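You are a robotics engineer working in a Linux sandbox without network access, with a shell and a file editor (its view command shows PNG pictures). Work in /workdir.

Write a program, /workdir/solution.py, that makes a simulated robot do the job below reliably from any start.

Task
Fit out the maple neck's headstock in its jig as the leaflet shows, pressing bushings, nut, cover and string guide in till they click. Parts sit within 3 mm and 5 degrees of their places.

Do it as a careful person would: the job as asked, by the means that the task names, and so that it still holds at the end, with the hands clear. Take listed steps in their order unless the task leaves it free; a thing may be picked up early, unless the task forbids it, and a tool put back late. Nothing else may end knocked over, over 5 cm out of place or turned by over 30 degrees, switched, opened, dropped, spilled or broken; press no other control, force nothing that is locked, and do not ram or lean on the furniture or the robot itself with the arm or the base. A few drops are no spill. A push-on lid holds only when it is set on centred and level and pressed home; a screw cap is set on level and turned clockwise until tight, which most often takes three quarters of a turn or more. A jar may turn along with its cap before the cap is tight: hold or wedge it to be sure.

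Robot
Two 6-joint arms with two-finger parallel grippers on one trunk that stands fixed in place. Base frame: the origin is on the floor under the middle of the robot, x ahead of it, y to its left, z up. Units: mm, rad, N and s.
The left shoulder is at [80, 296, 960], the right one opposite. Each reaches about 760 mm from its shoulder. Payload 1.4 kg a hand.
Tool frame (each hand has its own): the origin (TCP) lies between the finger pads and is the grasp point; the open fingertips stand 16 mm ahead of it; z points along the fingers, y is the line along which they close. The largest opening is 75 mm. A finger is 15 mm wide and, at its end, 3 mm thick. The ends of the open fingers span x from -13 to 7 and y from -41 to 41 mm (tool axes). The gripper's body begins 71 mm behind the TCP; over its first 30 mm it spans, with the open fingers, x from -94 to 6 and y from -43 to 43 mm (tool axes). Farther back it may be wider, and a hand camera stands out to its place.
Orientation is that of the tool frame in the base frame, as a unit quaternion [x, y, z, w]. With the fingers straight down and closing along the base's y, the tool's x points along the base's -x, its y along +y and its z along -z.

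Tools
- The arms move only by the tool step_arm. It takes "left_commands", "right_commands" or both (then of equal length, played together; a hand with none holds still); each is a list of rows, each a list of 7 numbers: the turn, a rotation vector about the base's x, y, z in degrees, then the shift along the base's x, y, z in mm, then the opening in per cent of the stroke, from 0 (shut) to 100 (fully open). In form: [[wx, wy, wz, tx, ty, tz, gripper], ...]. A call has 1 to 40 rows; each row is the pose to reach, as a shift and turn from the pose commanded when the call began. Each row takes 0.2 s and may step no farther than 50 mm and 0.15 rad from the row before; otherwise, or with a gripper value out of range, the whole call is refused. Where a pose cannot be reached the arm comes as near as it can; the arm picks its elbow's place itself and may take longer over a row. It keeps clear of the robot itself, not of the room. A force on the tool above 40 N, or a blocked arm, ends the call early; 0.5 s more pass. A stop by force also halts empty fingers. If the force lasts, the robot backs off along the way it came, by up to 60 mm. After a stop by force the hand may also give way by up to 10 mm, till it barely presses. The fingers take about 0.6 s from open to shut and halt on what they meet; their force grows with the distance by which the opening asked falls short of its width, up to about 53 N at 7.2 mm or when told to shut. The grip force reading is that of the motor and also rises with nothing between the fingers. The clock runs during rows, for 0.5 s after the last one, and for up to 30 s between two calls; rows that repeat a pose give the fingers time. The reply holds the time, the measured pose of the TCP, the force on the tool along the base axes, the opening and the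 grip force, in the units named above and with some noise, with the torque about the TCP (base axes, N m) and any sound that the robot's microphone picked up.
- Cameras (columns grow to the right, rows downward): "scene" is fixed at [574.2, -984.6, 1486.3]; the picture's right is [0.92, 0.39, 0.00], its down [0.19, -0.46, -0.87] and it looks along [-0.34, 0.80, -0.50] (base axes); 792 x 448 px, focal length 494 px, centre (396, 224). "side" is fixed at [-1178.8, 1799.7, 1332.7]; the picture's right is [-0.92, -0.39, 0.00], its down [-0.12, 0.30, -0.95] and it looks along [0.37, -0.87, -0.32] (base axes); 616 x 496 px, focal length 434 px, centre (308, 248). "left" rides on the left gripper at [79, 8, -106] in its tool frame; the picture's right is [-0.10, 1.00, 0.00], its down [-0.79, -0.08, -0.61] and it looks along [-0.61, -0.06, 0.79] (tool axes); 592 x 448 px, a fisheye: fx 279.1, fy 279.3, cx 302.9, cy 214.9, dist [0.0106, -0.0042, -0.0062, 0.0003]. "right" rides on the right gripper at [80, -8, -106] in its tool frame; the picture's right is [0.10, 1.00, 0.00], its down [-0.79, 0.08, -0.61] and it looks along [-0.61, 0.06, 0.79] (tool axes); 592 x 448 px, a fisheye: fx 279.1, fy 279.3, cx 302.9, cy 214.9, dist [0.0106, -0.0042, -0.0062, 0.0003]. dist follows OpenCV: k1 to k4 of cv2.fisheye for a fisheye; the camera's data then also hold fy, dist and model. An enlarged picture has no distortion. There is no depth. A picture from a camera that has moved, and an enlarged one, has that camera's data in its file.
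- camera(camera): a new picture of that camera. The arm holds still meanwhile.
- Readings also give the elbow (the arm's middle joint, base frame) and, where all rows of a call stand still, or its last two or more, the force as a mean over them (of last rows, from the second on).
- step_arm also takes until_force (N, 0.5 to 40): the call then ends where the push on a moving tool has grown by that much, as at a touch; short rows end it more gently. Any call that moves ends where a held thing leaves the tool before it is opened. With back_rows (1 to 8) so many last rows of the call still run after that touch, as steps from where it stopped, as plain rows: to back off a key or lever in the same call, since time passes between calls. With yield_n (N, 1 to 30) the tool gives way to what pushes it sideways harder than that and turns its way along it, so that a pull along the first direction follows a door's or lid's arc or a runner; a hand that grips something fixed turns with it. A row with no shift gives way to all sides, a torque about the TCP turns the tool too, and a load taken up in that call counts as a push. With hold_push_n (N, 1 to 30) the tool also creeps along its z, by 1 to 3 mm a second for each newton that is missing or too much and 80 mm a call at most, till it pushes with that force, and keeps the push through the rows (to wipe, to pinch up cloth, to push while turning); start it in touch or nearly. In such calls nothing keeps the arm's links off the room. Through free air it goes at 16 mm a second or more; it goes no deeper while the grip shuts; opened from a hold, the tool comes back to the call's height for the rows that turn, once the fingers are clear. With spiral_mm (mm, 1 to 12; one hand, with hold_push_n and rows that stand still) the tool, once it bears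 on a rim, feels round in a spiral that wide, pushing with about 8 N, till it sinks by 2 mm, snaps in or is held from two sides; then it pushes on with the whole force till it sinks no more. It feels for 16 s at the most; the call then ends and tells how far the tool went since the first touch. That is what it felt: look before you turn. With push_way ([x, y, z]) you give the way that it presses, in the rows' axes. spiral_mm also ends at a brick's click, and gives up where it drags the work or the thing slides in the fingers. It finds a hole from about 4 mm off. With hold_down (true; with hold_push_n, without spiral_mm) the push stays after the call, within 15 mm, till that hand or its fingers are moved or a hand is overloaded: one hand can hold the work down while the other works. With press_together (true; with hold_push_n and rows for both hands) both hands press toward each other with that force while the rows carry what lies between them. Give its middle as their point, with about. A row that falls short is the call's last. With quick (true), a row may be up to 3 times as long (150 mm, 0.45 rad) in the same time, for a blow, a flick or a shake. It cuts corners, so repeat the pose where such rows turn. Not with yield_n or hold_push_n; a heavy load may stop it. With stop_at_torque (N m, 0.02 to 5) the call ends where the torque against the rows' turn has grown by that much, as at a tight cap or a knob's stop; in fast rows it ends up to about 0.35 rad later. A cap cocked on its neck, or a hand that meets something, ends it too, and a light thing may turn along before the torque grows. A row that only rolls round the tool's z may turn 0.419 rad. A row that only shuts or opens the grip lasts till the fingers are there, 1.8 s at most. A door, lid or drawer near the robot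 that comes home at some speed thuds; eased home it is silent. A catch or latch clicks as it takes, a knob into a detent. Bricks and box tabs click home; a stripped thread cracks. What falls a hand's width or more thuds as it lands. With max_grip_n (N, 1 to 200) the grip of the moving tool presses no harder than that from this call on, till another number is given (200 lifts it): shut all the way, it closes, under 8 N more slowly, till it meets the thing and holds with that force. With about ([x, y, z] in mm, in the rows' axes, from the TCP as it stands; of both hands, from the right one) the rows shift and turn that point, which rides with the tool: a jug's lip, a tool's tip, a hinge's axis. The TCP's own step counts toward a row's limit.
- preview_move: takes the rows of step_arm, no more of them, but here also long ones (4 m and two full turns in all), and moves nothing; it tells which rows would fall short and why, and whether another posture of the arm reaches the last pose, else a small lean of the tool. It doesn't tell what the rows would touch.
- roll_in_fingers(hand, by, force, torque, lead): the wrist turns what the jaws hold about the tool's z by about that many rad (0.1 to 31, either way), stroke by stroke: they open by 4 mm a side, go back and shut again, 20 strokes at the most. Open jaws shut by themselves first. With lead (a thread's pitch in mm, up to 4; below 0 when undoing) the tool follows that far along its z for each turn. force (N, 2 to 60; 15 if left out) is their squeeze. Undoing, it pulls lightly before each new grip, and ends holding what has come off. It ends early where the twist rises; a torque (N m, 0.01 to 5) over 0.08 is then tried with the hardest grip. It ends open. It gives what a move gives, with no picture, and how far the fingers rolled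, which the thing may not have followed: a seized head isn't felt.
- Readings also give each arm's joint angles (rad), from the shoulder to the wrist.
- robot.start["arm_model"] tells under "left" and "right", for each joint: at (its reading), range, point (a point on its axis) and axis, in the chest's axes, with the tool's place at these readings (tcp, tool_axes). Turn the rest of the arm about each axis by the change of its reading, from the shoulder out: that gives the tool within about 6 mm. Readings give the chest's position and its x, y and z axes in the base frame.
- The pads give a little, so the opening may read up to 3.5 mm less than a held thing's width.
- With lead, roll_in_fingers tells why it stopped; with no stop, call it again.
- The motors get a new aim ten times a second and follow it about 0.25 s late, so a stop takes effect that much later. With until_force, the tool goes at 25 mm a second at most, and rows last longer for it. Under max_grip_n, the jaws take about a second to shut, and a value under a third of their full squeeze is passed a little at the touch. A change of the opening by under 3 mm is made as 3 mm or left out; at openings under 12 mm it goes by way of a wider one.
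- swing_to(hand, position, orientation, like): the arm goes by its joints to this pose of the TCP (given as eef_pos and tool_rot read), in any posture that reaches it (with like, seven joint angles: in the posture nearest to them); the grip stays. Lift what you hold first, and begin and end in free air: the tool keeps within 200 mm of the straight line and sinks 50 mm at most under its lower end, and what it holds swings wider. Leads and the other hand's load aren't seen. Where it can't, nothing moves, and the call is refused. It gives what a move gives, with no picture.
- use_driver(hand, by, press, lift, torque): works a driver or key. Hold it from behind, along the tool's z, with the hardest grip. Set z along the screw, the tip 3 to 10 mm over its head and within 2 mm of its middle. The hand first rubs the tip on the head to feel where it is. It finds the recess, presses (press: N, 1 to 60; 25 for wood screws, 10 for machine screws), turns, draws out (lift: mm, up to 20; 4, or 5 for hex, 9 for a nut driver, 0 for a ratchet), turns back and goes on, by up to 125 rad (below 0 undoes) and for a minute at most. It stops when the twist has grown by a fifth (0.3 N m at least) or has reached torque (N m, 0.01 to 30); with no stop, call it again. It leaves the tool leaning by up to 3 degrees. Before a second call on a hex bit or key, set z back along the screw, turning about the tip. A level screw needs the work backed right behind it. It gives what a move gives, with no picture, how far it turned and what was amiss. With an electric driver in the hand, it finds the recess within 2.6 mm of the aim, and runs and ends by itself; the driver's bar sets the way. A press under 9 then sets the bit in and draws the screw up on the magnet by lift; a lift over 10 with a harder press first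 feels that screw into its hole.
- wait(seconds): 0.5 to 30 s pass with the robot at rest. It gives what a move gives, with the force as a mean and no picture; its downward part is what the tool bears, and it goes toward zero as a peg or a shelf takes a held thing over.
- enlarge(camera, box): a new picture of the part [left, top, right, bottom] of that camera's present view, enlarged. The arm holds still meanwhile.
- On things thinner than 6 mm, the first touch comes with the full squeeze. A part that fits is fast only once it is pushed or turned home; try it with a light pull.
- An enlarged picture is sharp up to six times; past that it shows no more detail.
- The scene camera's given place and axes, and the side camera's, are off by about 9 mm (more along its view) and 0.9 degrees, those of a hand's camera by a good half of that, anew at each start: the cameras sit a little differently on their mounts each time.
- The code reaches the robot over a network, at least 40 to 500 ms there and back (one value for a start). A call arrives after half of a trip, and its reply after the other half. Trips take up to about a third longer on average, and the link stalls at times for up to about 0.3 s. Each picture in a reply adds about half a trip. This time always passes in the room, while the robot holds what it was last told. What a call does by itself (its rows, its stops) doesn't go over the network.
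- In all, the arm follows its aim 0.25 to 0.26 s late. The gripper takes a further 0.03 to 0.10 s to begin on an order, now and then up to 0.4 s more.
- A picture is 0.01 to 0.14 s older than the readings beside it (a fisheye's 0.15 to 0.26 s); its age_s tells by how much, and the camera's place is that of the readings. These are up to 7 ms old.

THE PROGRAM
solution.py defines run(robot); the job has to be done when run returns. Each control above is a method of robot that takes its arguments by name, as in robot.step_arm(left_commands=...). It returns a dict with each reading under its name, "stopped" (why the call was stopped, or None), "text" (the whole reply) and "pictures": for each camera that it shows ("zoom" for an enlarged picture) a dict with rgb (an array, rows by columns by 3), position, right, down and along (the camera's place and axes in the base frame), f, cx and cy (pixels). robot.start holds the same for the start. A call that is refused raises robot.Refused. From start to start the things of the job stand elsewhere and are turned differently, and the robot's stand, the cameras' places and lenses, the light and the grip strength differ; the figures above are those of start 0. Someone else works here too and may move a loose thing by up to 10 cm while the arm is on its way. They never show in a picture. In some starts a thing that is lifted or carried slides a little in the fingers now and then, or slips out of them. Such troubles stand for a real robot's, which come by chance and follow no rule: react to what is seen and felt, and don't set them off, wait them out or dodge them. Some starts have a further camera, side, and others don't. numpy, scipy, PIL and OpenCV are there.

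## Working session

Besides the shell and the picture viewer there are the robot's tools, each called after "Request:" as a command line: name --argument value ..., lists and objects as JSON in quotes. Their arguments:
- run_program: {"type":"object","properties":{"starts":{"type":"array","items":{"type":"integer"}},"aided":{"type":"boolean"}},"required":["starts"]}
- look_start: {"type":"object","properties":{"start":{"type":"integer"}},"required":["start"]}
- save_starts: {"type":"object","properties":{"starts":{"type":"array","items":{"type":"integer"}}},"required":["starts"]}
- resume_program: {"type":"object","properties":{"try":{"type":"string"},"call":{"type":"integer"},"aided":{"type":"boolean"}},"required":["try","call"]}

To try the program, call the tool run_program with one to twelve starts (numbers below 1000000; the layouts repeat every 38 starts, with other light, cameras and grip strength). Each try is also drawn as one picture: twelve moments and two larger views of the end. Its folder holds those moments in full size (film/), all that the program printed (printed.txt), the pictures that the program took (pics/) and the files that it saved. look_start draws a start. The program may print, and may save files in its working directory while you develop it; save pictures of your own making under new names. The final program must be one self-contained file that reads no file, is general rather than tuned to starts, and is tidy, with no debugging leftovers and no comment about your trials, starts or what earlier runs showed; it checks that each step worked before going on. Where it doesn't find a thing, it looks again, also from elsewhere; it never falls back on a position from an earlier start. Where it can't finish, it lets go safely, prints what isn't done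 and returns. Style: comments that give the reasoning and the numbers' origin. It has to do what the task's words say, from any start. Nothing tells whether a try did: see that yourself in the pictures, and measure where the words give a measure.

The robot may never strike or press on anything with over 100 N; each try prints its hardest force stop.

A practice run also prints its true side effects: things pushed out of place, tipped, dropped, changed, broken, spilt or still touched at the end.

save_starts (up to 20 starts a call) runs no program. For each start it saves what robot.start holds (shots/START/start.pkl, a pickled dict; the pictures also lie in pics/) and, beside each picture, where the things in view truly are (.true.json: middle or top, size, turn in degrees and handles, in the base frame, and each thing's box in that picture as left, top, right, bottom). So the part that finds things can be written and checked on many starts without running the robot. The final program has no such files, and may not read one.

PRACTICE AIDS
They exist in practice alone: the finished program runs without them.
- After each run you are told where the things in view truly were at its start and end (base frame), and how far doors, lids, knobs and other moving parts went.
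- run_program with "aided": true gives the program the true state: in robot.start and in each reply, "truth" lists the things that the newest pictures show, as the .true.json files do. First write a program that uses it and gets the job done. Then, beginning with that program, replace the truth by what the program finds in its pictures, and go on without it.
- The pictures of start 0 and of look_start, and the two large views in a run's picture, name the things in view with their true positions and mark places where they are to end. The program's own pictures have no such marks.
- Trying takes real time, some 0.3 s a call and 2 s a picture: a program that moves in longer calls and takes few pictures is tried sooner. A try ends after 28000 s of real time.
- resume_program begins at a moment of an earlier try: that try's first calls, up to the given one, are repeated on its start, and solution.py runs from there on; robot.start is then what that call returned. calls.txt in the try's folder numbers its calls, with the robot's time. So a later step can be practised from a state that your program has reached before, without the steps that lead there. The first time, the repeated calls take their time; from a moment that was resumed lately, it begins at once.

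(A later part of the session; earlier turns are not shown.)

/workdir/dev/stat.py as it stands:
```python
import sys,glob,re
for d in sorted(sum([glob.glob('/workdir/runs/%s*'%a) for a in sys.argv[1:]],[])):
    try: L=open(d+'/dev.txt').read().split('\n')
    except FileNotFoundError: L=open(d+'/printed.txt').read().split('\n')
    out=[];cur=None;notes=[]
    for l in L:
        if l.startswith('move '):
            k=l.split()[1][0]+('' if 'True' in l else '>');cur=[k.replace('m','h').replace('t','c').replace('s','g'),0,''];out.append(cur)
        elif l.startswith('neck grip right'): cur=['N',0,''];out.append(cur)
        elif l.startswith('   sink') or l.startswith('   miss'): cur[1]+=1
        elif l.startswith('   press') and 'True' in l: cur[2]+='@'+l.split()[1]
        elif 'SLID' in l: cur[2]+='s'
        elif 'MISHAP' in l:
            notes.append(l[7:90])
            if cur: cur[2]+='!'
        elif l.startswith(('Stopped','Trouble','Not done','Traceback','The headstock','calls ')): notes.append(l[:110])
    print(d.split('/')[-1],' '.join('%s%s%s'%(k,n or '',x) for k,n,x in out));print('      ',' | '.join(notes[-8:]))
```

Request:
run_program --starts '[164,165,166,167,168,169,170,171,190,191,192,193]' --aided true

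```text
start 164: the program ran to its end; ended at 1338 s after 702 calls; force stops 0; side effects: none; picture: runs/056_start164/film.png
truly, at the start (base frame, mm): fretted maple neck middle [329.0, -32.0, 753.0], turned -90.0 degrees; gold machine head middle [441.0, -13.0, 760.0], turned 35.0 degrees; gold machine head middle [457.0, -152.0, 760.0], turned 73.0 degrees; gold machine head middle [406.0, -230.0, 760.0], turned 166.0 degrees; gold machine head middle [434.0, -373.0, 760.0], turned 18.0 degrees; gold machine head middle [414.0, -91.0, 760.0], turned -73.0 degrees; gold machine head middle [441.0, -283.0, 760.0], turned -83.0 degrees; gold bushing middle [431.0, 360.0, 757.0], turned -143.0 degrees; gold bushing middle [423.0, 323.0, 757.0], turned -93.0 degrees; gold bushing middle [424.0, 286.0, 757.0], turned -84.0 degrees; gold bushing middle [425.0, 239.0, 757.0], turned -90.0 degrees; gold bushing middle [434.0, 196.0, 757.0], turned -92.0 degrees; gold bushing middle [426.0, 155.0, 757.0], turned -90.0 degrees; truss rod cover middle [425.0, 115.0, 753.0], turned -90.0 degrees; silver string guide middle [425.0, 73.0, 753.0], turned -90.0 degrees; white string nut middle [425.0, 37.0, 757.0], turned -90.0 degrees
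truly, at the end (base frame, mm): fretted maple neck middle [524.0, 3.0, 784.0], turned -90.0 degrees; gold machine head middle [559.0, -290.0, 777.0], turned -90.0 degrees; gold machine head middle [491.0, -214.0, 777.0], turned 90.0 degrees; gold machine head middle [491.0, -290.0, 777.0], turned 90.0 degrees; gold machine head middle [491.0, -252.0, 777.0], turned 90.0 degrees; gold machine head middle [559.0, -214.0, 777.0], turned -90.0 degrees; gold machine head middle [559.0, -252.0, 777.0], turned -90.0 degrees; gold bushing middle [504.0, -214.0, 783.0], turned 85.0 degrees; gold bushing middle [504.0, -290.0, 783.0], turned -125.0 degrees; gold bushing middle [504.0, -252.0, 783.0], turned -113.0 degrees; gold bushing middle [546.0, -290.0, 783.0], turned -165.0 degrees; gold bushing middle [546.0, -252.0, 783.0], turned 178.0 degrees; gold bushing middle [546.0, -214.0, 783.0], turned -91.0 degrees; truss rod cover middle [525.0, -176.0, 783.0], turned -90.0 degrees; silver string guide middle [525.0, -233.0, 786.0], turned -135.0 degrees; white string nut middle [525.0, -137.0, 797.0], turned -90.0 degrees
The headstock is fitted out.
calls 702 pics 154 real 883 s cpu 87 s

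start 165: the program ran to its end; ended at 1524 s after 812 calls; force stops 0; side effects: none; picture: runs/056_start165/film.png
truly, at the start (base frame, mm): fretted maple neck middle [414.0, -51.0, 753.0], turned -89.0 degrees; gold machine head middle [527.0, -97.0, 760.0], turned 174.0 degrees; gold machine head middle [500.0, -150.0, 760.0], turned -94.0 degrees; gold machine head middle [562.0, -196.0, 763.0], turned -47.0 degrees; gold machine head middle [501.0, -240.0, 760.0], turned 26.0 degrees; gold machine head middle [530.0, -347.0, 760.0], turned -31.0 degrees; gold machine head middle [446.0, -434.0, 760.0], turned 117.0 degrees; gold bushing middle [516.0, 293.0, 757.0], turned -89.0 degrees; gold bushing middle [525.0, 263.0, 757.0], turned -90.0 degrees; gold bushing middle [533.0, 227.0, 757.0], turned -98.0 degrees; gold bushing middle [525.0, 189.0, 757.0], turned -90.0 degrees; gold bushing middle [525.0, 152.0, 757.0], turned -90.0 degrees; gold bushing middle [538.0, 111.0, 757.0], turned -93.0 degrees; truss rod cover middle [525.0, 65.0, 753.0], turned -90.0 degrees; silver string guide middle [525.0, 23.0, 753.0], turned -90.0 degrees; white string nut middle [525.0, -13.0, 757.0], turned -90.0 degrees
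truly, at the end (base frame, mm): fretted maple neck middle [625.0, -47.0, 784.0], turned -90.0 degrees; gold machine head middle [591.0, -302.0, 777.0], turned 90.0 degrees; gold machine head middle [659.0, -264.0, 777.0], turned -90.0 degrees; gold machine head middle [591.0, -340.0, 777.0], turned 90.0 degrees; gold machine head middle [659.0, -340.0, 777.0], turned -90.0 degrees; gold machine head middle [659.0, -302.0, 777.0], turned -90.0 degrees; gold machine head middle [591.0, -264.0, 777.0], turned 90.0 degrees; gold bushing middle [604.0, -302.0, 783.0], turned 165.0 degrees; gold bushing middle [604.0, -264.0, 783.0], turned -157.0 degrees; gold bushing middle [646.0, -340.0, 783.0], turned -170.0 degrees; gold bushing middle [646.0, -264.0, 783.0], turned -150.0 degrees; gold bushing middle [646.0, -302.0, 783.0], turned -150.0 degrees; gold bushing middle [604.0, -340.0, 783.0], turned -165.0 degrees; truss rod cover middle [625.0, -226.0, 783.0], turned -90.0 degrees; silver string guide middle [625.0, -283.0, 786.0], turned -120.0 degrees; white string nut middle [625.0, -187.0, 797.0], turned -90.0 degrees
The headstock is fitted out.
calls 812 pics 165 real 1028 s cpu 91 s

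start 166: the program ran to its end; ended at 1700 s after 808 calls; force stops 0; side effects: none; picture: runs/056_start166/film.png
truly, at the start (base frame, mm): fretted maple neck middle [434.0, 33.0, 753.0], turned -91.0 degrees; gold machine head middle [524.0, -58.0, 760.0], turned -109.0 degrees; gold machine head middle [554.0, -156.0, 760.0], turned -178.0 degrees; gold machine head middle [536.0, -5.0, 760.0], turned -80.0 degrees; gold machine head middle [527.0, -208.0, 760.0], turned 96.0 degrees; gold machine head middle [512.0, -323.0, 760.0], turned -154.0 degrees; gold machine head middle [435.0, -392.0, 760.0], turned -151.0 degrees; gold bushing middle [518.0, 356.0, 757.0], turned -76.0 degrees; gold bushing middle [525.0, 313.0, 757.0], turned -88.0 degrees; gold bushing middle [529.0, 283.0, 757.0], turned -99.0 degrees; gold bushing middle [535.0, 246.0, 757.0], turned -90.0 degrees; gold bushing middle [525.0, 202.0, 757.0], turned -90.0 degrees; gold bushing middle [517.0, 159.0, 757.0], turned -74.0 degrees; truss rod cover middle [525.0, 115.0, 753.0], turned -90.0 degrees; silver string guide middle [525.0, 73.0, 753.0], turned -90.0 degrees; white string nut middle [525.0, 37.0, 757.0], turned -90.0 degrees
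truly, at the end (base frame, mm): fretted maple neck middle [625.0, 3.0, 784.0], turned -90.0 degrees; gold machine head middle [659.0, -290.0, 777.0], turned -90.0 degrees; gold machine head middle [591.0, -252.0, 777.0], turned 90.0 degrees; gold machine head middle [659.0, -214.0, 777.0], turned -90.0 degrees; gold machine head middle [591.0, -214.0, 777.0], turned 90.0 degrees; gold machine head middle [591.0, -290.0, 777.0], turned 90.0 degrees; gold machine head middle [659.0, -252.0, 777.0], turned -90.0 degrees; gold bushing middle [646.0, -252.0, 783.0], turned -168.0 degrees; gold bushing middle [604.0, -252.0, 783.0], turned -164.0 degrees; gold bushing middle [604.0, -290.0, 783.0], turned 109.0 degrees; gold bushing middle [646.0, -290.0, 783.0], turned 134.0 degrees; gold bushing middle [646.0, -214.0, 783.0], turned -180.0 degrees; gold bushing middle [604.0, -214.0, 783.0], turned 167.0 degrees; truss rod cover middle [625.0, -176.0, 783.0], turned -90.0 degrees; silver string guide middle [625.0, -233.0, 786.0], turned -135.0 degrees; white string nut middle [625.0, -137.0, 797.0], turned -90.0 degrees
The headstock is fitted out.
calls 808 pics 163 real 1068 s cpu 89 s

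start 167: the program ran to its end; ended at 1515 s after 773 calls; force stops 0; side effects: none; picture: runs/056_start167/film.png
truly, at the start (base frame, mm): fretted maple neck middle [322.0, -10.0, 753.0], turned -91.0 degrees; gold machine head middle [412.0, -43.0, 760.0], turned -155.0 degrees; gold machine head middle [418.0, -111.0, 760.0], turned -89.0 degrees; gold machine head middle [493.0, -387.0, 760.0], turned 58.0 degrees; gold machine head middle [453.0, -214.0, 760.0], turned -24.0 degrees; gold machine head middle [413.0, -323.0, 760.0], turned -88.0 degrees; gold machine head middle [347.0, -393.0, 760.0], turned -123.0 degrees; gold bushing middle [425.0, 350.0, 757.0], turned -90.0 degrees; gold bushing middle [425.0, 313.0, 757.0], turned -90.0 degrees; gold bushing middle [425.0, 276.0, 757.0], turned -104.0 degrees; gold bushing middle [425.0, 239.0, 757.0], turned -90.0 degrees; gold bushing middle [419.0, 196.0, 757.0], turned -96.0 degrees; gold bushing middle [433.0, 162.0, 757.0], turned -96.0 degrees; truss rod cover middle [425.0, 115.0, 753.0], turned -90.0 degrees; silver string guide middle [425.0, 73.0, 753.0], turned -90.0 degrees; white string nut middle [425.0, 37.0, 757.0], turned -90.0 degrees
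truly, at the end (base frame, mm): fretted maple neck middle [524.0, 3.0, 784.0], turned -90.0 degrees; gold machine head middle [491.0, -252.0, 777.0], turned 90.0 degrees; gold machine head middle [559.0, -290.0, 777.0], turned -90.0 degrees; gold machine head middle [491.0, -214.0, 777.0], turned 90.0 degrees; gold machine head middle [491.0, -290.0, 777.0], turned 90.0 degrees; gold machine head middle [559.0, -253.0, 777.0], turned -90.0 degrees; gold machine head middle [559.0, -214.0, 777.0], turned -90.0 degrees; gold bushing middle [504.0, -252.0, 783.0], turned -164.0 degrees; gold bushing middle [546.0, -214.0, 783.0], turned -165.0 degrees; gold bushing middle [546.0, -252.0, 783.0], turned -178.0 degrees; gold bushing middle [546.0, -290.0, 783.0], turned -150.0 degrees; gold bushing middle [504.0, -290.0, 783.0], turned 144.0 degrees; gold bushing middle [504.0, -214.0, 783.0], turned -155.0 degrees; truss rod cover middle [525.0, -176.0, 783.0], turned -90.0 degrees; silver string guide middle [525.0, -233.0, 786.0], turned -135.0 degrees; white string nut middle [525.0, -137.0, 797.0], turned -90.0 degrees
The headstock is fitted out.
calls 773 pics 161 real 995 s cpu 98 s

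start 168: the program ran to its end; ended at 1463 s after 738 calls; force stops 0; side effects: none; picture: runs/056_start168/film.png
truly, at the start (base frame, mm): fretted maple neck middle [314.0, 1.0, 753.0], turned -89.0 degrees; gold machine head middle [412.0, -97.0, 760.0], turned -89.0 degrees; gold machine head middle [432.0, -156.0, 760.0], turned -90.0 degrees; gold machine head middle [429.0, -240.0, 760.0], turned 27.0 degrees; gold machine head middle [415.0, -396.0, 760.0], turned -105.0 degrees; gold machine head middle [412.0, -312.0, 760.0], turned -99.0 degrees; gold machine head middle [438.0, -353.0, 760.0], turned -89.0 degrees; gold bushing middle [434.0, 308.0, 757.0], turned -94.0 degrees; gold bushing middle [431.0, 275.0, 757.0], turned -101.0 degrees; gold bushing middle [425.0, 226.0, 757.0], turned -90.0 degrees; gold bushing middle [416.0, 196.0, 757.0], turned -92.0 degrees; gold bushing middle [431.0, 165.0, 757.0], turned -100.0 degrees; gold bushing middle [417.0, 119.0, 757.0], turned -96.0 degrees; truss rod cover middle [425.0, 65.0, 753.0], turned -90.0 degrees; silver string guide middle [425.0, 23.0, 753.0], turned -90.0 degrees; white string nut middle [425.0, -13.0, 757.0], turned -90.0 degrees
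truly, at the end (base frame, mm): fretted maple neck middle [525.0, -47.0, 784.0], turned -90.0 degrees; gold machine head middle [491.0, -303.0, 777.0], turned 90.0 degrees; gold machine head middle [491.0, -341.0, 777.0], turned 90.0 degrees; gold machine head middle [491.0, -265.0, 777.0], turned 90.0 degrees; gold machine head middle [559.0, -265.0, 777.0], turned -90.0 degrees; gold machine head middle [559.0, -303.0, 777.0], turned -90.0 degrees; gold machine head middle [559.0, -341.0, 777.0], turned -90.0 degrees; gold bushing middle [546.0, -340.0, 783.0], turned 121.0 degrees; gold bushing middle [504.0, -340.0, 783.0], turned 65.0 degrees; gold bushing middle [504.0, -264.0, 783.0], turned 120.0 degrees; gold bushing middle [504.0, -302.0, 783.0], turned 165.0 degrees; gold bushing middle [546.0, -302.0, 783.0], turned -174.0 degrees; gold bushing middle [546.0, -264.0, 783.0], turned -110.0 degrees; truss rod cover middle [525.0, -226.0, 783.0], turned -89.0 degrees; silver string guide middle [525.0, -283.0, 786.0], turned -134.0 degrees; white string nut middle [525.0, -187.0, 797.0], turned -90.0 degrees
The headstock is fitted out.
calls 738 pics 166 real 944 s cpu 88 s

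start 169: the program ran to its end; ended at 1441 s after 704 calls; force stops 0; side effects: none; picture: runs/056_start169/film.png
truly, at the start (base frame, mm): fretted maple neck middle [433.0, -63.0, 753.0], turned -90.0 degrees; gold machine head middle [532.0, -236.0, 760.0], turned -67.0 degrees; gold machine head middle [528.0, -142.0, 760.0], turned 123.0 degrees; gold machine head middle [370.0, -122.0, 760.0], turned -177.0 degrees; gold machine head middle [448.0, -450.0, 760.0], turned -64.0 degrees; gold machine head middle [664.0, -429.0, 760.0], turned -55.0 degrees; gold machine head middle [551.0, -362.0, 760.0], turned 125.0 degrees; gold bushing middle [517.0, 301.0, 757.0], turned -88.0 degrees; gold bushing middle [523.0, 270.0, 757.0], turned -88.0 degrees; gold bushing middle [513.0, 239.0, 757.0], turned -82.0 degrees; gold bushing middle [537.0, 201.0, 757.0], turned -92.0 degrees; gold bushing middle [525.0, 152.0, 757.0], turned -90.0 degrees; gold bushing middle [512.0, 109.0, 757.0], turned -93.0 degrees; truss rod cover middle [525.0, 65.0, 753.0], turned -90.0 degrees; silver string guide middle [525.0, 23.0, 753.0], turned -90.0 degrees; white string nut middle [525.0, -13.0, 757.0], turned -90.0 degrees
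truly, at the end (base frame, mm): fretted maple neck middle [624.0, -48.0, 784.0], turned -90.0 degrees; gold machine head middle [659.0, -265.0, 777.0], turned -90.0 degrees; gold machine head middle [591.0, -265.0, 777.0], turned 90.0 degrees; gold machine head middle [591.0, -341.0, 777.0], turned 90.0 degrees; gold machine head middle [659.0, -303.0, 777.0], turned -90.0 degrees; gold machine head middle [659.0, -341.0, 777.0], turned -90.0 degrees; gold machine head middle [591.0, -303.0, 777.0], turned 90.0 degrees; gold bushing middle [645.0, -341.0, 783.0], turned -163.0 degrees; gold bushing middle [603.0, -341.0, 783.0], turned -149.0 degrees; gold bushing middle [603.0, -303.0, 783.0], turned -111.0 degrees; gold bushing middle [603.0, -265.0, 783.0], turned 164.0 degrees; gold bushing middle [645.0, -303.0, 783.0], turned -179.0 degrees; gold bushing middle [645.0, -265.0, 783.0], turned -122.0 degrees; truss rod cover middle [624.0, -227.0, 783.0], turned -90.0 degrees; silver string guide middle [624.0, -284.0, 786.0], turned -120.0 degrees; white string nut middle [624.0, -188.0, 797.0], turned -90.0 degrees
The headstock is fitted out.
calls 704 pics 151 real 905 s cpu 78 s

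start 170: the program ran to its end; ended at 1664 s after 772 calls; force stops 0; side effects: none; picture: runs/056_start170/film.png
truly, at the start (base frame, mm): fretted maple neck middle [382.0, -55.0, 753.0], turned -88.0 degrees; gold machine head middle [526.0, -150.0, 764.0], turned -156.0 degrees; gold machine head middle [468.0, -126.0, 760.0], turned -103.0 degrees; gold machine head middle [522.0, 105.0, 760.0], turned -2.0 degrees; gold machine head middle [474.0, -236.0, 760.0], turned 32.0 degrees; gold machine head middle [502.0, -379.0, 760.0], turned -7.0 degrees; gold machine head middle [368.0, -440.0, 760.0], turned 102.0 degrees; gold bushing middle [464.0, 295.0, 757.0], turned -82.0 degrees; gold bushing middle [467.0, 263.0, 757.0], turned -81.0 degrees; gold bushing middle [468.0, 232.0, 757.0], turned -88.0 degrees; gold bushing middle [468.0, 185.0, 757.0], turned -85.0 degrees; gold bushing middle [463.0, 146.0, 757.0], turned -93.0 degrees; gold bushing middle [466.0, 103.0, 757.0], turned -98.0 degrees; truss rod cover middle [475.0, 65.0, 753.0], turned -90.0 degrees; silver string guide middle [475.0, 23.0, 753.0], turned -90.0 degrees; white string nut middle [475.0, -13.0, 757.0], turned -90.0 degrees
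truly, at the end (base frame, mm): fretted maple neck middle [574.0, -48.0, 784.0], turned -90.0 degrees; gold machine head middle [541.0, -303.0, 777.0], turned 90.0 degrees; gold machine head middle [609.0, -265.0, 777.0], turned -90.0 degrees; gold machine head middle [541.0, -341.0, 777.0], turned 90.0 degrees; gold machine head middle [609.0, -341.0, 777.0], turned -90.0 degrees; gold machine head middle [609.0, -302.0, 777.0], turned -90.0 degrees; gold machine head middle [541.0, -265.0, 777.0], turned 90.0 degrees; gold bushing middle [553.0, -265.0, 783.0], turned -154.0 degrees; gold bushing middle [553.0, -341.0, 783.0], turned -108.0 degrees; gold bushing middle [553.0, -303.0, 783.0], turned -118.0 degrees; gold bushing middle [595.0, -341.0, 783.0], turned 143.0 degrees; gold bushing middle [595.0, -303.0, 783.0], turned -169.0 degrees; gold bushing middle [595.0, -265.0, 783.0], turned -157.0 degrees; truss rod cover middle [574.0, -227.0, 783.0], turned -89.0 degrees; silver string guide middle [574.0, -284.0, 786.0], turned -118.0 degrees; white string nut middle [574.0, -188.0, 797.0], turned -90.0 degrees
The headstock is fitted out.
calls 772 pics 172 real 1091 s cpu 137 s

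start 171: the program ran to its end; ended at 1668 s after 929 calls; force stops 0; side effects: none; picture: runs/056_start171/film.png
truly, at the start (base frame, mm): fretted maple neck middle [307.0, -46.0, 753.0], turned -90.0 degrees; gold machine head middle [424.0, -55.0, 760.0], turned -56.0 degrees; gold machine head middle [433.0, -155.0, 760.0], turned 169.0 degrees; gold machine head middle [414.0, -331.0, 760.0], turned 149.0 degrees; gold machine head middle [308.0, -428.0, 760.0], turned 137.0 degrees; gold machine head middle [483.0, -449.0, 760.0], turned -75.0 degrees; gold machine head middle [407.0, -223.0, 760.0], turned 57.0 degrees; gold bushing middle [431.0, 306.0, 757.0], turned -85.0 degrees; gold bushing middle [435.0, 263.0, 757.0], turned -86.0 degrees; gold bushing middle [432.0, 230.0, 757.0], turned -90.0 degrees; gold bushing middle [411.0, 192.0, 757.0], turned -92.0 degrees; gold bushing middle [413.0, 155.0, 757.0], turned -93.0 degrees; gold bushing middle [433.0, 104.0, 757.0], turned -93.0 degrees; truss rod cover middle [425.0, 65.0, 753.0], turned -90.0 degrees; silver string guide middle [425.0, 23.0, 753.0], turned -90.0 degrees; white string nut middle [425.0, -13.0, 757.0], turned -90.0 degrees
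truly, at the end (base frame, mm): fretted maple neck middle [525.0, -47.0, 784.0], turned -90.0 degrees; gold machine head middle [559.0, -264.0, 777.0], turned -90.0 degrees; gold machine head middle [491.0, -302.0, 777.0], turned 90.0 degrees; gold machine head middle [491.0, -340.0, 777.0], turned 90.0 degrees; gold machine head middle [559.0, -340.0, 777.0], turned -90.0 degrees; gold machine head middle [559.0, -302.0, 777.0], turned -90.0 degrees; gold machine head middle [491.0, -264.0, 777.0], turned 90.0 degrees; gold bushing middle [504.0, -302.0, 783.0], turned 168.0 degrees; gold bushing middle [504.0, -264.0, 783.0], turned 151.0 degrees; gold bushing middle [504.0, -340.0, 783.0], turned -141.0 degrees; gold bushing middle [546.0, -340.0, 783.0], turned 164.0 degrees; gold bushing middle [546.0, -302.0, 783.0], turned -150.0 degrees; gold bushing middle [546.0, -264.0, 783.0], turned 176.0 degrees; truss rod cover middle [525.0, -226.0, 783.0], turned -90.0 degrees; silver string guide middle [525.0, -283.0, 786.0], turned 135.0 degrees; white string nut middle [525.0, -187.0, 797.0], turned -90.0 degrees
The headstock is fitted out.
calls 929 pics 192 real 1141 s cpu 97 s

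start 190: the program ran to its end; ended at 1766 s after 854 calls; force stops 0; side effects: none; picture: runs/056_start190/film.png
truly, at the start (base frame, mm): fretted maple neck middle [406.0, 137.0, 753.0], turned -90.0 degrees; gold machine head middle [500.0, 94.0, 760.0], turned -75.0 degrees; gold machine head middle [508.0, 4.0, 760.0], turned -113.0 degrees; gold machine head middle [575.0, -28.0, 760.0], turned 179.0 degrees; gold machine head middle [534.0, -140.0, 760.0], turned -105.0 degrees; gold machine head middle [704.0, -242.0, 760.0], turned -175.0 degrees; gold machine head middle [530.0, -186.0, 760.0], turned 97.0 degrees; gold bushing middle [537.0, 444.0, 757.0], turned -85.0 degrees; gold bushing middle [525.0, 413.0, 757.0], turned -90.0 degrees; gold bushing middle [525.0, 376.0, 757.0], turned -90.0 degrees; gold bushing middle [535.0, 343.0, 757.0], turned -84.0 degrees; gold bushing middle [523.0, 311.0, 757.0], turned -77.0 degrees; gold bushing middle [514.0, 262.0, 757.0], turned -92.0 degrees; truss rod cover middle [525.0, 215.0, 753.0], turned -90.0 degrees; silver string guide middle [525.0, 173.0, 753.0], turned -90.0 degrees; white string nut middle [525.0, 137.0, 757.0], turned -90.0 degrees
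truly, at the end (base frame, mm): fretted maple neck middle [625.0, 103.0, 784.0], turned -90.0 degrees; gold machine head middle [659.0, -152.0, 777.0], turned -90.0 degrees; gold machine head middle [659.0, -190.0, 777.0], turned -90.0 degrees; gold machine head middle [591.0, -152.0, 777.0], turned 90.0 degrees; gold machine head middle [659.0, -114.0, 777.0], turned -90.0 degrees; gold machine head middle [591.0, -190.0, 777.0], turned 90.0 degrees; gold machine head middle [591.0, -114.0, 777.0], turned 90.0 degrees; gold bushing middle [605.0, -152.0, 783.0], turned -144.0 degrees; gold bushing middle [647.0, -114.0, 783.0], turned -167.0 degrees; gold bushing middle [647.0, -190.0, 783.0], turned 150.0 degrees; gold bushing middle [605.0, -114.0, 783.0], turned -162.0 degrees; gold bushing middle [605.0, -190.0, 783.0], turned -108.0 degrees; gold bushing middle [647.0, -152.0, 783.0], turned -167.0 degrees; truss rod cover middle [626.0, -76.0, 783.0], turned -90.0 degrees; silver string guide middle [626.0, -133.0, 786.0], turned -120.0 degrees; white string nut middle [626.0, -37.0, 797.0], turned -90.0 degrees
The headstock is fitted out.
calls 854 pics 173 real 1136 s cpu 126 s

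start 191: the program ran to its end; ended at 1340 s after 734 calls; force stops 0; side effects: none; picture: runs/056_start191/film.png
truly, at the start (base frame, mm): fretted maple neck middle [375.0, -33.0, 753.0], turned -88.0 degrees; gold machine head middle [459.0, -73.0, 760.0], turned 143.0 degrees; gold machine head middle [493.0, -153.0, 760.0], turned -99.0 degrees; gold machine head middle [466.0, -207.0, 760.0], turned -97.0 degrees; gold machine head middle [499.0, -258.0, 760.0], turned -122.0 degrees; gold machine head middle [639.0, -431.0, 760.0], turned 34.0 degrees; gold machine head middle [481.0, -359.0, 760.0], turned -99.0 degrees; gold bushing middle [465.0, 310.0, 757.0], turned -96.0 degrees; gold bushing middle [464.0, 259.0, 757.0], turned -92.0 degrees; gold bushing middle [483.0, 220.0, 757.0], turned 16.0 degrees; gold bushing middle [475.0, 189.0, 757.0], turned -90.0 degrees; gold bushing middle [463.0, 145.0, 757.0], turned -84.0 degrees; gold bushing middle [475.0, 115.0, 757.0], turned -90.0 degrees; truss rod cover middle [475.0, 65.0, 753.0], turned -90.0 degrees; silver string guide middle [475.0, 23.0, 753.0], turned -90.0 degrees; white string nut middle [475.0, -13.0, 757.0], turned -90.0 degrees
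truly, at the end (base frame, mm): fretted maple neck middle [574.0, -48.0, 784.0], turned -90.0 degrees; gold machine head middle [541.0, -265.0, 777.0], turned 90.0 degrees; gold machine head middle [609.0, -340.0, 777.0], turned -90.0 degrees; gold machine head middle [609.0, -302.0, 777.0], turned -90.0 degrees; gold machine head middle [541.0, -303.0, 777.0], turned 90.0 degrees; gold machine head middle [541.0, -341.0, 777.0], turned 90.0 degrees; gold machine head middle [609.0, -265.0, 777.0], turned -90.0 degrees; gold bushing middle [554.0, -265.0, 783.0], turned -83.0 degrees; gold bushing middle [596.0, -341.0, 783.0], turned 118.0 degrees; gold bushing middle [554.0, -341.0, 783.0], turned 2.0 degrees; gold bushing middle [554.0, -303.0, 783.0], turned -75.0 degrees; gold bushing middle [596.0, -303.0, 783.0], turned -145.0 degrees; gold bushing middle [596.0, -265.0, 783.0], turned -165.0 degrees; truss rod cover middle [574.0, -227.0, 783.0], turned -90.0 degrees; silver string guide middle [575.0, -284.0, 786.0], turned -91.0 degrees; white string nut middle [574.0, -188.0, 797.0], turned -90.0 degrees
The headstock is fitted out.
calls 734 pics 179 real 894 s cpu 97 s

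start 192: the program ran to its end; ended at 1689 s after 876 calls; force stops 0; side effects: none; picture: runs/056_start192/film.png
truly, at the start (base frame, mm): fretted maple neck middle [417.0, -57.0, 753.0], turned -92.0 degrees; gold machine head middle [565.0, 137.0, 760.0], turned 175.0 degrees; gold machine head middle [543.0, -101.0, 760.0], turned 167.0 degrees; gold machine head middle [512.0, -13.0, 760.0], turned -131.0 degrees; gold machine head middle [555.0, -394.0, 760.0], turned -144.0 degrees; gold machine head middle [543.0, -184.0, 760.0], turned 16.0 degrees; gold machine head middle [536.0, -269.0, 760.0], turned 109.0 degrees; gold bushing middle [511.0, 359.0, 757.0], turned -85.0 degrees; gold bushing middle [530.0, 308.0, 757.0], turned -77.0 degrees; gold bushing middle [526.0, 269.0, 757.0], turned -88.0 degrees; gold bushing middle [525.0, 239.0, 757.0], turned -90.0 degrees; gold bushing middle [535.0, 207.0, 757.0], turned -81.0 degrees; gold bushing middle [528.0, 158.0, 757.0], turned -87.0 degrees; truss rod cover middle [525.0, 115.0, 753.0], turned -90.0 degrees; white string nut middle [525.0, 37.0, 757.0], turned -90.0 degrees
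truly, at the end (base frame, mm): fretted maple neck middle [625.0, 3.0, 784.0], turned -90.0 degrees; gold machine head middle [591.0, -290.0, 777.0], turned 90.0 degrees; gold machine head middle [591.0, -252.0, 777.0], turned 90.0 degrees; gold machine head middle [659.0, -252.0, 777.0], turned -90.0 degrees; gold machine head middle [659.0, -214.0, 777.0], turned -90.0 degrees; gold machine head middle [660.0, -290.0, 777.0], turned -90.0 degrees; gold machine head middle [591.0, -214.0, 777.0], turned 90.0 degrees; gold bushing middle [647.0, -252.0, 783.0], turned -162.0 degrees; gold bushing middle [646.0, -214.0, 783.0], turned -138.0 degrees; gold bushing middle [605.0, -290.0, 783.0], turned -134.0 degrees; gold bushing middle [604.0, -214.0, 783.0], turned -90.0 degrees; gold bushing middle [605.0, -252.0, 783.0], turned -168.0 degrees; gold bushing middle [647.0, -290.0, 783.0], turned -133.0 degrees; truss rod cover middle [625.0, -176.0, 783.0], turned -90.0 degrees; silver string guide middle [625.0, -233.0, 786.0], turned -121.0 degrees; white string nut middle [625.0, -137.0, 797.0], turned -90.0 degrees
The headstock is fitted out.
calls 876 pics 192 real 1265 s cpu 224 s

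start 193: the program ran to its end; ended at 1605 s after 800 calls; force stops 0; side effects: none; picture: runs/056_start193/film.png
truly, at the start (base frame, mm): fretted maple neck middle [415.0, 17.0, 753.0], turned -91.0 degrees; gold machine head middle [540.0, -34.0, 760.0], turned -6.0 degrees; gold machine head middle [502.0, -92.0, 760.0], turned -88.0 degrees; gold machine head middle [507.0, -155.0, 760.0], turned -99.0 degrees; gold machine head middle [531.0, -198.0, 760.0], turned -89.0 degrees; gold machine head middle [550.0, -254.0, 760.0], turned -53.0 degrees; gold machine head middle [515.0, -380.0, 760.0], turned 90.0 degrees; gold bushing middle [512.0, 363.0, 757.0], turned -92.0 degrees; gold bushing middle [523.0, 327.0, 757.0], turned -98.0 degrees; gold bushing middle [530.0, 295.0, 757.0], turned -95.0 degrees; gold bushing middle [525.0, 239.0, 757.0], turned -89.0 degrees; gold bushing middle [514.0, 202.0, 757.0], turned -95.0 degrees; gold bushing middle [533.0, 168.0, 757.0], turned -83.0 degrees; truss rod cover middle [525.0, 115.0, 753.0], turned -90.0 degrees; silver string guide middle [525.0, 73.0, 753.0], turned -90.0 degrees; white string nut middle [525.0, 37.0, 757.0], turned -90.0 degrees
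truly, at the end (base frame, mm): fretted maple neck middle [624.0, 3.0, 784.0], turned -90.0 degrees; gold machine head middle [591.0, -290.0, 777.0], turned 90.0 degrees; gold machine head middle [659.0, -290.0, 777.0], turned -90.0 degrees; gold machine head middle [659.0, -252.0, 777.0], turned -90.0 degrees; gold machine head middle [659.0, -214.0, 777.0], turned -90.0 degrees; gold machine head middle [591.0, -252.0, 777.0], turned 90.0 degrees; gold machine head middle [591.0, -214.0, 777.0], turned 90.0 degrees; gold bushing middle [603.0, -214.0, 783.0], turned -166.0 degrees; gold bushing middle [603.0, -252.0, 783.0], turned -126.0 degrees; gold bushing middle [603.0, -290.0, 783.0], turned -109.0 degrees; gold bushing middle [645.0, -252.0, 783.0], turned 166.0 degrees; gold bushing middle [645.0, -214.0, 783.0], turned -139.0 degrees; gold bushing middle [645.0, -290.0, 783.0], turned -169.0 degrees; truss rod cover middle [624.0, -176.0, 783.0], turned -91.0 degrees; silver string guide middle [624.0, -233.0, 786.0], turned -137.0 degrees; white string nut middle [624.0, -137.0, 797.0], turned -90.0 degrees
The headstock is fitted out.
calls 800 pics 164 real 1008 s cpu 94 s
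```

```bash
cd /workdir; python3 dev/stat.py 056; for d in runs/056_*; do echo $d $(grep -c "heard:.*snap" $d/dev.txt) $(grep "heard" $d/dev.txt | grep -v "snap$" | tr '\n' ' ' | cut -c1-150); done
```

```text
056_start164 h1 h1 h1 h1 h1 h1 N1 b2@19 b> b1@14 b> b1@25 b> b1@19 b> b2@19 b> b1@19 n1@19 c1@14 g1@14
       The headstock is fitted out. | calls 702 pics 154 real 883 s cpu 87 s
056_start165 h1 h1 h1 h1 h1 h1 N2 b> b3@19 b> b3@19 b> b1@25 b> b2@19 b> b1@19 b> b1@19 n1@19 c2@14 g2@14
       The headstock is fitted out. | calls 812 pics 165 real 1028 s cpu 91 s
056_start166 h1 h1 h1 h1 h1 h1 N3 b> b1@19 b> b3@25 b> b1@19 b> b1@19 b> b1@19 b>s b1@19 n2@14 c> c1@14 g2@14
       The headstock is fitted out. | calls 808 pics 163 real 1068 s cpu 89 s
056_start167 h1 h1 h1 h1 h1 h1 N3 b> b3@19 b> b2@19 b> b1@19 b> b1@19 b> b3@19 b> b1@25 n1@14 c1@14 g1@9
       The headstock is fitted out. | calls 773 pics 161 real 995 s cpu 98 s
056_start168 h1 h1 h1 h1 h1 h1 N1 b1@19 b1@19 b> b! b1@19 b> b1@19 b> b1@25 b> b2@19 n2@14 c4@14 g2@14
       the bushing is no longer where it was | The headstock is fitted out. | calls 738 pics 166 real 944 s cpu 88 s
056_start169 h1 h1 h1 h1 h1 h1 N2 b1@19 b> b1@25 b> b1@25 b> b1@25 b> b1@19 b> b1s@19 n2@14 c1@14 g1
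       The headstock is fitted out. | calls 704 pics 151 real 905 s cpu 78 s
056_start170 h1 h1 h1 h1 h1 h> h1 N5 b1@14 b1@19 b> b1@19 b> b2@14 b> b2@25 b> b1@19 n1@14 c1@14 g1@14
       The headstock is fitted out. | calls 772 pics 172 real 1091 s cpu 137 s
056_start171 h1 h1 h1 h1 h1 h1 N4 b3@19 b6@19 b> b1@19 b> b3@19 b>! b> b3@25 b> b2@14 n1@14 c1@14 g7! g1@9
       the bushing is no longer where it was | the string guide does not go in | The headstock is fitted out. | calls 929 pics 192 real 1141 s cpu 97 s
056_start190 h1 h1 h1 h1 h1 h> h1 N1 b> b2@25 b> b1@19 b> bs! b1@25 b> b2@19 b> b1@19 b> b1@25 n> n2@14 c> c1@19 g2@14
       the bushing sits too far askew in the fingers | The headstock is fitted out. | calls 854 pics 173 real 1136 s cpu 126 s
056_start191 h1 h1 h1 h1 h1 h1 N1 b1@19 b1@25 b> b1@19 b> b! b1@19 b> b1@19 b> b1@19 n1@14 c1@14 g! g1@9
       the bushing is no longer where it was | the string guide sits too far askew in the fingers | The headstock is fitted out. | calls 734 pics 179 real 894 s cpu 97 s
056_start192 h1 h1 h1 h1 h2 h> h1 N3 b> b1@19 b> b1@25 b> b1@19 b> b3@19 b> b2@19 b> b1@25 n1@14 c> c1@14 g1@14
       The headstock is fitted out. | calls 876 pics 192 real 1265 s cpu 224 s
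056_start193 h1 h1 h1 h1 h1 h1 N2 b> b2@19 b> b! b2@25 b> b1@19 b> b2@25 b> b1@25 b> b1@19 n2@14 c> c1@14 g1@14
       the bushing sits too far askew in the fingers | The headstock is fitted out. | calls 800 pics 164 real 1008 s cpu 94 s
runs/056_start164 9
runs/056_start165 9 #459 heard: snap | stopped in row 2 (right hand): the arm was blocked (hand on something outside); the commanded pose is now the measured one
runs/056_start166 9
runs/056_start167 9
runs/056_start168 9
runs/056_start169 9 #346 heard: snap | stopped in row 2 (right hand): the arm was blocked (hand on something outside); the commanded pose is now the measured one
runs/056_start170 9
runs/056_start171 9
runs/056_start190 9 #342 heard: snap | stopped in row 6 (right hand): the arm was blocked (hand on something outside); the commanded pose is now the measured one #4
runs/056_start191 9
runs/056_start192 9 #438 heard: snap | stopped in row 2 (right hand): the arm was blocked (hand on something outside); the commanded pose is now the measured one
runs/056_start193 9 #395 heard: snap | stopped in row 2 (right hand): the arm was blocked (hand on something outside); the commanded pose is now the measured one
```

```bash
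cd /workdir && cat dev/src/a_geom.py dev/src/b_shapes.py
```

```text
"""Fit out a guitar neck's headstock in its jig."""
import collections
import contextlib
import dataclasses
import functools
import itertools

import cv2
import numpy as np
from scipy.spatial import ConvexHull
from scipy.spatial.transform import Rotation


class Failure(Exception):
    """A step did not work."""


class Hopeless(Failure):
    """Trying the same again won't help."""


class Stopped(Failure):
    """The robot has ended a move early."""


# --------------------------------------------------------------------------- poses (4 x 4)

def pose(place=(0, 0, 0), turn=(0, 0, 0)):
    T = np.eye(4)
    T[:3, :3] = cv2.Rodrigues(np.array(turn, float))[0]
    T[:3, 3] = place
    return T


def shift(x=0.0, y=0.0, z=0.0):
    return pose((x, y, z))


def spin(x=0.0, y=0.0, z=0.0):
    """A turn about the origin, from a rotation vector in degrees."""
    return pose(turn=np.radians([x, y, z]))


def raised(T, height):
    return shift(z=height) @ T


def nudge(six):
    return pose(six[:3], six[3:6])


def six_of(T):
    return np.r_[T[:3, 3], Rotation.from_matrix(T[:3, :3]).as_rotvec()]


def inv(T):
    U = np.eye(4)
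    U[:3, :3] = T[:3, :3].T
    U[:3, 3] = -T[:3, 3] @ T[:3, :3]
    return U


def carry(T, points):
    return np.asarray(points, float) @ T[:3, :3].T + T[:3, 3]


def gap(A, B):
    """The shift and the turn, both in base axes, that lead from pose(s) A to pose(s) B."""
    way = B[..., :3, 3] - A[..., :3, 3]
    turn = Rotation.from_matrix((B[..., :3, :3] @ np.swapaxes(A[..., :3, :3], -1, -2)).reshape(-1, 3, 3))
    return np.concatenate([way, turn.as_rotvec().reshape(way.shape)], -1)


def between(A, B, step=20.0, count=None):
    """Evenly spaced poses on the straight way from A (left out) to B."""
    way = gap(A, B)
    count = count or int(max(norm(way[:3]) / step, norm(way[3:]) / 0.1)) + 1
    poses = []
    for part in np.arange(1, count + 1) / count:
        T = pose(turn=part * way[3:]) @ A
        T[:3, 3] = A[:3, 3] + part * way[:3]
        poses.append(T)
    return poses


def norm(v):
    return np.linalg.norm(v, axis=-1)


def unit(v):
    return v / np.maximum(norm(v), 1e-9)[..., None]


def yaw_of(T):
    return np.degrees(np.arctan2(T[1, 0], T[0, 0]))


def lean_of(T):
    """The angle between the pose's z axis and the vertical, in degrees."""
    return np.degrees(np.arccos(np.clip(T[2, 2], -1, 1)))


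def wrap(degrees, period=360):
    return (degrees + period / 2) % period - period / 2


# --------------------------------------------------------------------------- shapes
# A tone says how the inside of an edge differs from its outside: (lighter, yellower).
GOLD, WHITE, STEEL, BLACK = (-0.2, 1.0), (0.6, -0.8), (0.0, -1.0), (-0.8, -0.6)
LIGHTER, DARKER, ANY = (1.0, 0.0), (-1.0, 0.0), (0.0, 0.0)


def trace(corners, step, closed=True):
    """Points about `step` apart along a polygon, with the direction of travel at each."""
    corners = np.array(corners, float)
    if closed:
        corners = np.vstack([corners, corners[:1]])
    legs = np.diff(corners, axis=0)
    ends = np.cumsum(norm(legs))
    count = max(2, int(ends[-1] / step))
    at = (np.arange(count) + 0.5) * ends[-1] / count
    leg = np.searchsorted(ends, at)
    way = unit(legs[leg])
    return corners[leg + 1] - way * (ends[leg] - at)[:, None], way


def mark(corners, tone, step=1.0, closed=True):
    """An edge drawn on a level face, running anticlockwise as seen from above."""
    return *trace(corners, step, closed), tone


def ring(x, y, z, radius, count=32):
    angle = np.arange(count) * 2 * np.pi / count
    return np.c_[x + radius * np.cos(angle), y + radius * np.sin(angle), np.full(count, z)]


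def oblong(x, y, z, size_x, size_y):
    return [(x + i * size_x / 2, y + j * size_y / 2, z) for i, j in ((-1, -1), (1, -1), (1, 1), (-1, 1))]


def lathe(*profile):
    """Points of a body of revolution about z, from (radius, height) pairs."""
    return np.vstack([ring(0, 0, z, radius) for radius, z in profile])


def block(low, high, radius=0.0):
    """Points of a box whose edges are rounded with this radius."""
    corners = np.array(list(itertools.product(*zip(np.add(low, radius), np.subtract(high, radius)))))
    ball = unit(np.array([v for v in itertools.product((-2, -1, 0, 1, 2), repeat=3) if 2 in np.abs(v)], float))
    return (corners[:, None] + radius * ball).reshape(-1, 3)


class Solid:
    """A convex body."""

    def __init__(self, points, tone=ANY):
        hull = ConvexHull(points)
        self.points = hull.points[hull.vertices]
        self.planes = np.unique(hull.equations.round(3), axis=0)
        self.tone = tone

    def outline(self, eye, step):
        """Its silhouette from `eye`, running anticlockwise as seen from there."""
        ahead = unit(self.points.mean(0) - eye)
        right = unit(np.cross(ahead, (0.3, 0.5, 0.81)))
        rays = self.points - eye
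        flat = np.c_[rays @ right, rays @ np.cross(right, ahead)] / (rays @ ahead)[:, None]
        return trace(self.points[cv2.convexHull(1000 * flat.astype('f4'), returnPoints=False).ravel()], step)

    def crossed(self, eye, points):
        """How far along each ray from `eye` (1 is at its point) the body begins; inf on a miss."""
        height = self.planes[:, :3] @ eye + self.planes[:, 3]
        rate = (points - eye) @ self.planes[:, :3].T
        at = -height / np.where(np.abs(rate) < 1e-9, 1e-9, rate)
        enter, leave = np.where(rate < 0, at, 0).max(1), np.where(rate >= 0, at, np.inf).min(1)
        return np.where(enter < leave, enter, np.inf)


class Shape:
    """Convex solids, of which the silhouette shows (a point every `step` mm), and marks.

    `bulk` lists the convex bodies that the hand must keep clear of, where these are not the solids.
    """

    def __init__(self, solids=(), marks=(), step=1.0, bulk=None):
        self.solids, self.marks, self.step = list(solids), list(marks), step
        self.bulk = [np.array(body, float) for body in bulk or [solid.points for solid in self.solids]]
        self.points = np.vstack([solid.points for solid in self.solids] + [edge[0] for edge in self.marks])

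    def bottom(self, T):
        """The height of its lowest point at pose(s) T."""
        return (T[..., 2, :3] @ self.points.T).min(-1) + T[..., 2, 3]

    def holds_any(self, points):
        return any(((points @ solid.planes[:, :3].T + solid.planes[:, 3]).max(1) < 0).any() for solid in self.solids)

    def edges(self, eye):
        """Points, directions and tones of the edges seen from `eye` (in the shape's own frame)."""
        # A mark at height 0 lies on the underside.
        found = [edge for edge in self.marks if (edge[0][0, 2] < eye[2]) == (edge[0][0, 2] > 0) or not self.solids]
        for solid in self.solids:
            points, way = solid.outline(eye, self.step)
            keep = np.ones(len(points), bool)
            for other in self.solids:
                if other is not solid:
                    # An edge in front of a solid of its own colour shows as little as a hidden one.
                    keep &= other.crossed(eye, points) > (1e9 if other.tone == solid.tone else 1)
            found.append((points[keep], way[keep], solid.tone))
        return (np.vstack([f[0] for f in found]), np.vstack([f[1] for f in found]),
                np.vstack([np.tile(f[2], (len(f[0]), 1)) for f in found]))


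def colour_all(tone, *bodies):
    return [Solid(points, tone) for points in bodies]


# All sizes below were measured from enlarged pictures, in mm. Heights count from the bench's top,
# which the calibration holds at BENCH.
BENCH = 740.0

# Neck: the origin lies on its underside, below the middle pair of holes; y points to the heel.
HEADSTOCK, FRETBOARD, NUT_END, HEEL = 14.0, 26.0, 118.0, 578.0
HOLES = [(x, y) for x in (-21, 21) for y in (-38, 0, 38)]
GUIDE_HOLE, COVER_SLOT, NUT_SLOT = (0, 19), (0, 76), (0, 114.7)
FRETS = NUT_END + 648 * (1 - 2 ** (-np.arange(20) / 12))
DOTS = [(x, FRETS[n - 1:n + 1].mean()) for n in (3, 5, 7, 9, 12, 15, 17, 19) for x in ((-11, 11) if n == 12 else (0,))]
RIM = [(12, -68), (28, -63), (34, -52), (36, 58)]
NECK = Shape(
    [Solid([(side * half, y, z) for side in (-1, 1) for half, y in ((21.5, NUT_END), (29, HEEL))
            for z in (20.5, FRETBOARD)], BLACK)],
    [mark(ring(x, y, HEADSTOCK, 5.1), DARKER) for x, y in HOLES]
    + [mark(ring(*GUIDE_HOLE, HEADSTOCK, 2.25), DARKER), mark(oblong(*COVER_SLOT, HEADSTOCK, 8.8, 16.7), DARKER),
       mark([(x, y, HEADSTOCK) for x, y in [(-x, y) for x, y in RIM[::-1]] + RIM], ANY, 3.0, closed=False)]
    + [mark(ring(x, y, FRETBOARD + 0.3, 2.93), LIGHTER, 0.7) for x, y in DOTS], step=5.0,
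    bulk=[block((-36, -68, 0), (36, 94, HEADSTOCK)), block((-23, 102, 0), (23, 111, 24.6)),
          block((-26, NUT_END, 0), (26, 350, FRETBOARD)), block((-29, 350, 0), (29, HEEL, FRETBOARD))])

# Jig: the origin lies on the bench, below the middle of the plate; y points to the cradle.
PLATE, POCKET, NECK_SEAT = 22.0, 17.0, 30.0
JIG = Shape(marks=[mark(oblong(x, y, PLATE, 22.9, 18.9), ANY, 1.5) for x, y in HOLES]
            + [mark(oblong(0, 0, PLATE, 80, 120), WHITE, 2.0)],
            bulk=[block((-40, -62, 0), (40, 580, 10)), block((-40, -60, 0), (40, 60, PLATE)),
                  block((-40, 508, 0), (40, 568, 42))]
            # The leaflet's stand leans away behind the jig.
            + [block((65 + 0.55 * z, -20, 0), (400, 540, z + 40)) for z in range(0, 320, 40)])
CRADLE = Shape(marks=[mark(oblong(x, 538, 42, 8, 60), ANY, 1.5) for x in (-35.5, 35.5)])  # in the jig's frame

# Rack: the origin lies on the bench, below the cover's place. It stands beside the jig.
RACK_TOP, RACK_BY_JIG = 12.0, shift(-100, 368)
PINS = [(0, 50 + 37 * k) for k in range(6)]
RACK = Shape(marks=[mark(oblong(0, 80, RACK_TOP, 40, 350), ANY, 2.0)],
             bulk=[block((-20, -95, 0), (20, 255, RACK_TOP))] + [ring(x, y, RACK_TOP + 6, 2.5, 8) for x, y in PINS])

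# Loose parts: the origin is the middle of the underside.
HEAD = Shape(colour_all(GOLD, block((-10.8, -8.8, 0), (10.8, 8.8, 13), 1.5), lathe((2.9, 12), (2.9, 39.2), (2.1, 40)),
                        carry(shift(z=9) @ spin(y=90), lathe((2.4, 10), (2.4, 26))))
             + [Solid(block((23, -9, 6), (37, 9, 12), 2.9), WHITE)], step=0.8)
POST = Shape(colour_all(GOLD, lathe((2.9, 12), (2.9, 39.2), (2.1, 40))), [mark(ring(0, 0, 40, 2.1), ANY, 0.4)], step=0.4)
BUSHING = Shape(colour_all(GOLD, lathe((7.1, 6.4), (7.1, 10.2), (6.6, 10.7)), lathe((4.4, 0), (4.75, 0.4), (4.75, 6.9))),
                [mark(ring(0, 0, z, 3.7), ANY, 0.5) for z in (0, 10.7)], step=0.4)
NUT = Shape([Solid(block((-21.5, -3, 0), (21.5, 3, 10.8), 0.7), WHITE)],
            [mark(oblong(x, 0, 10.8, 0.9, 4.6), DARKER, 1.1) for x in np.arange(-17.5, 18, 7)], step=0.6)
COVER = Shape(colour_all(BLACK, block((-12, -15, 7.3), (12, 15, 11), 0.8), block((-4, -8, 0), (4, 8, 7.8), 0.4)),
              [mark(oblong(0, 0, 0, 7.6, 15.6), ANY, 0.6)], step=0.6)
GUIDE = Shape(colour_all(ANY, lathe((6, 13.5), (6, 17.5), (4.5, 19)), lathe((3.5, 8), (3.5, 14)), lathe((2, 0), (2, 8.5))),
              [mark(ring(0, 0, 19, 4.5), ANY, 0.4)], step=0.4)

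# Gripper, in the tool's frame. A finger's sections: z, from and to in x, from and to beyond the opening.
FINGER = [(14.3, -7.4, 5.85, 0, 2.8), (-12.4, -28.2, 5.7, 0.45, 7.6), (-46.7, -51.1, 5.9, 2.5, 21.6), (-72, -80, 6, 2.5, 33)]
PALM = Shape([Solid(block((-94, -48, -130), (8, 48, -58)))])


@functools.lru_cache(64)
def fingers(opening):
    sections = [[[(x, side * (opening / 2 + y), z) for x in (x0, x1) for y in (y0, y1)] for z, x0, x1, y0, y1 in FINGER]
                for side in (-1, 1)]
    return Shape([Solid(a + b, DARKER) for finger in sections for a, b in zip(finger, finger[1:])], step=0.7)
```

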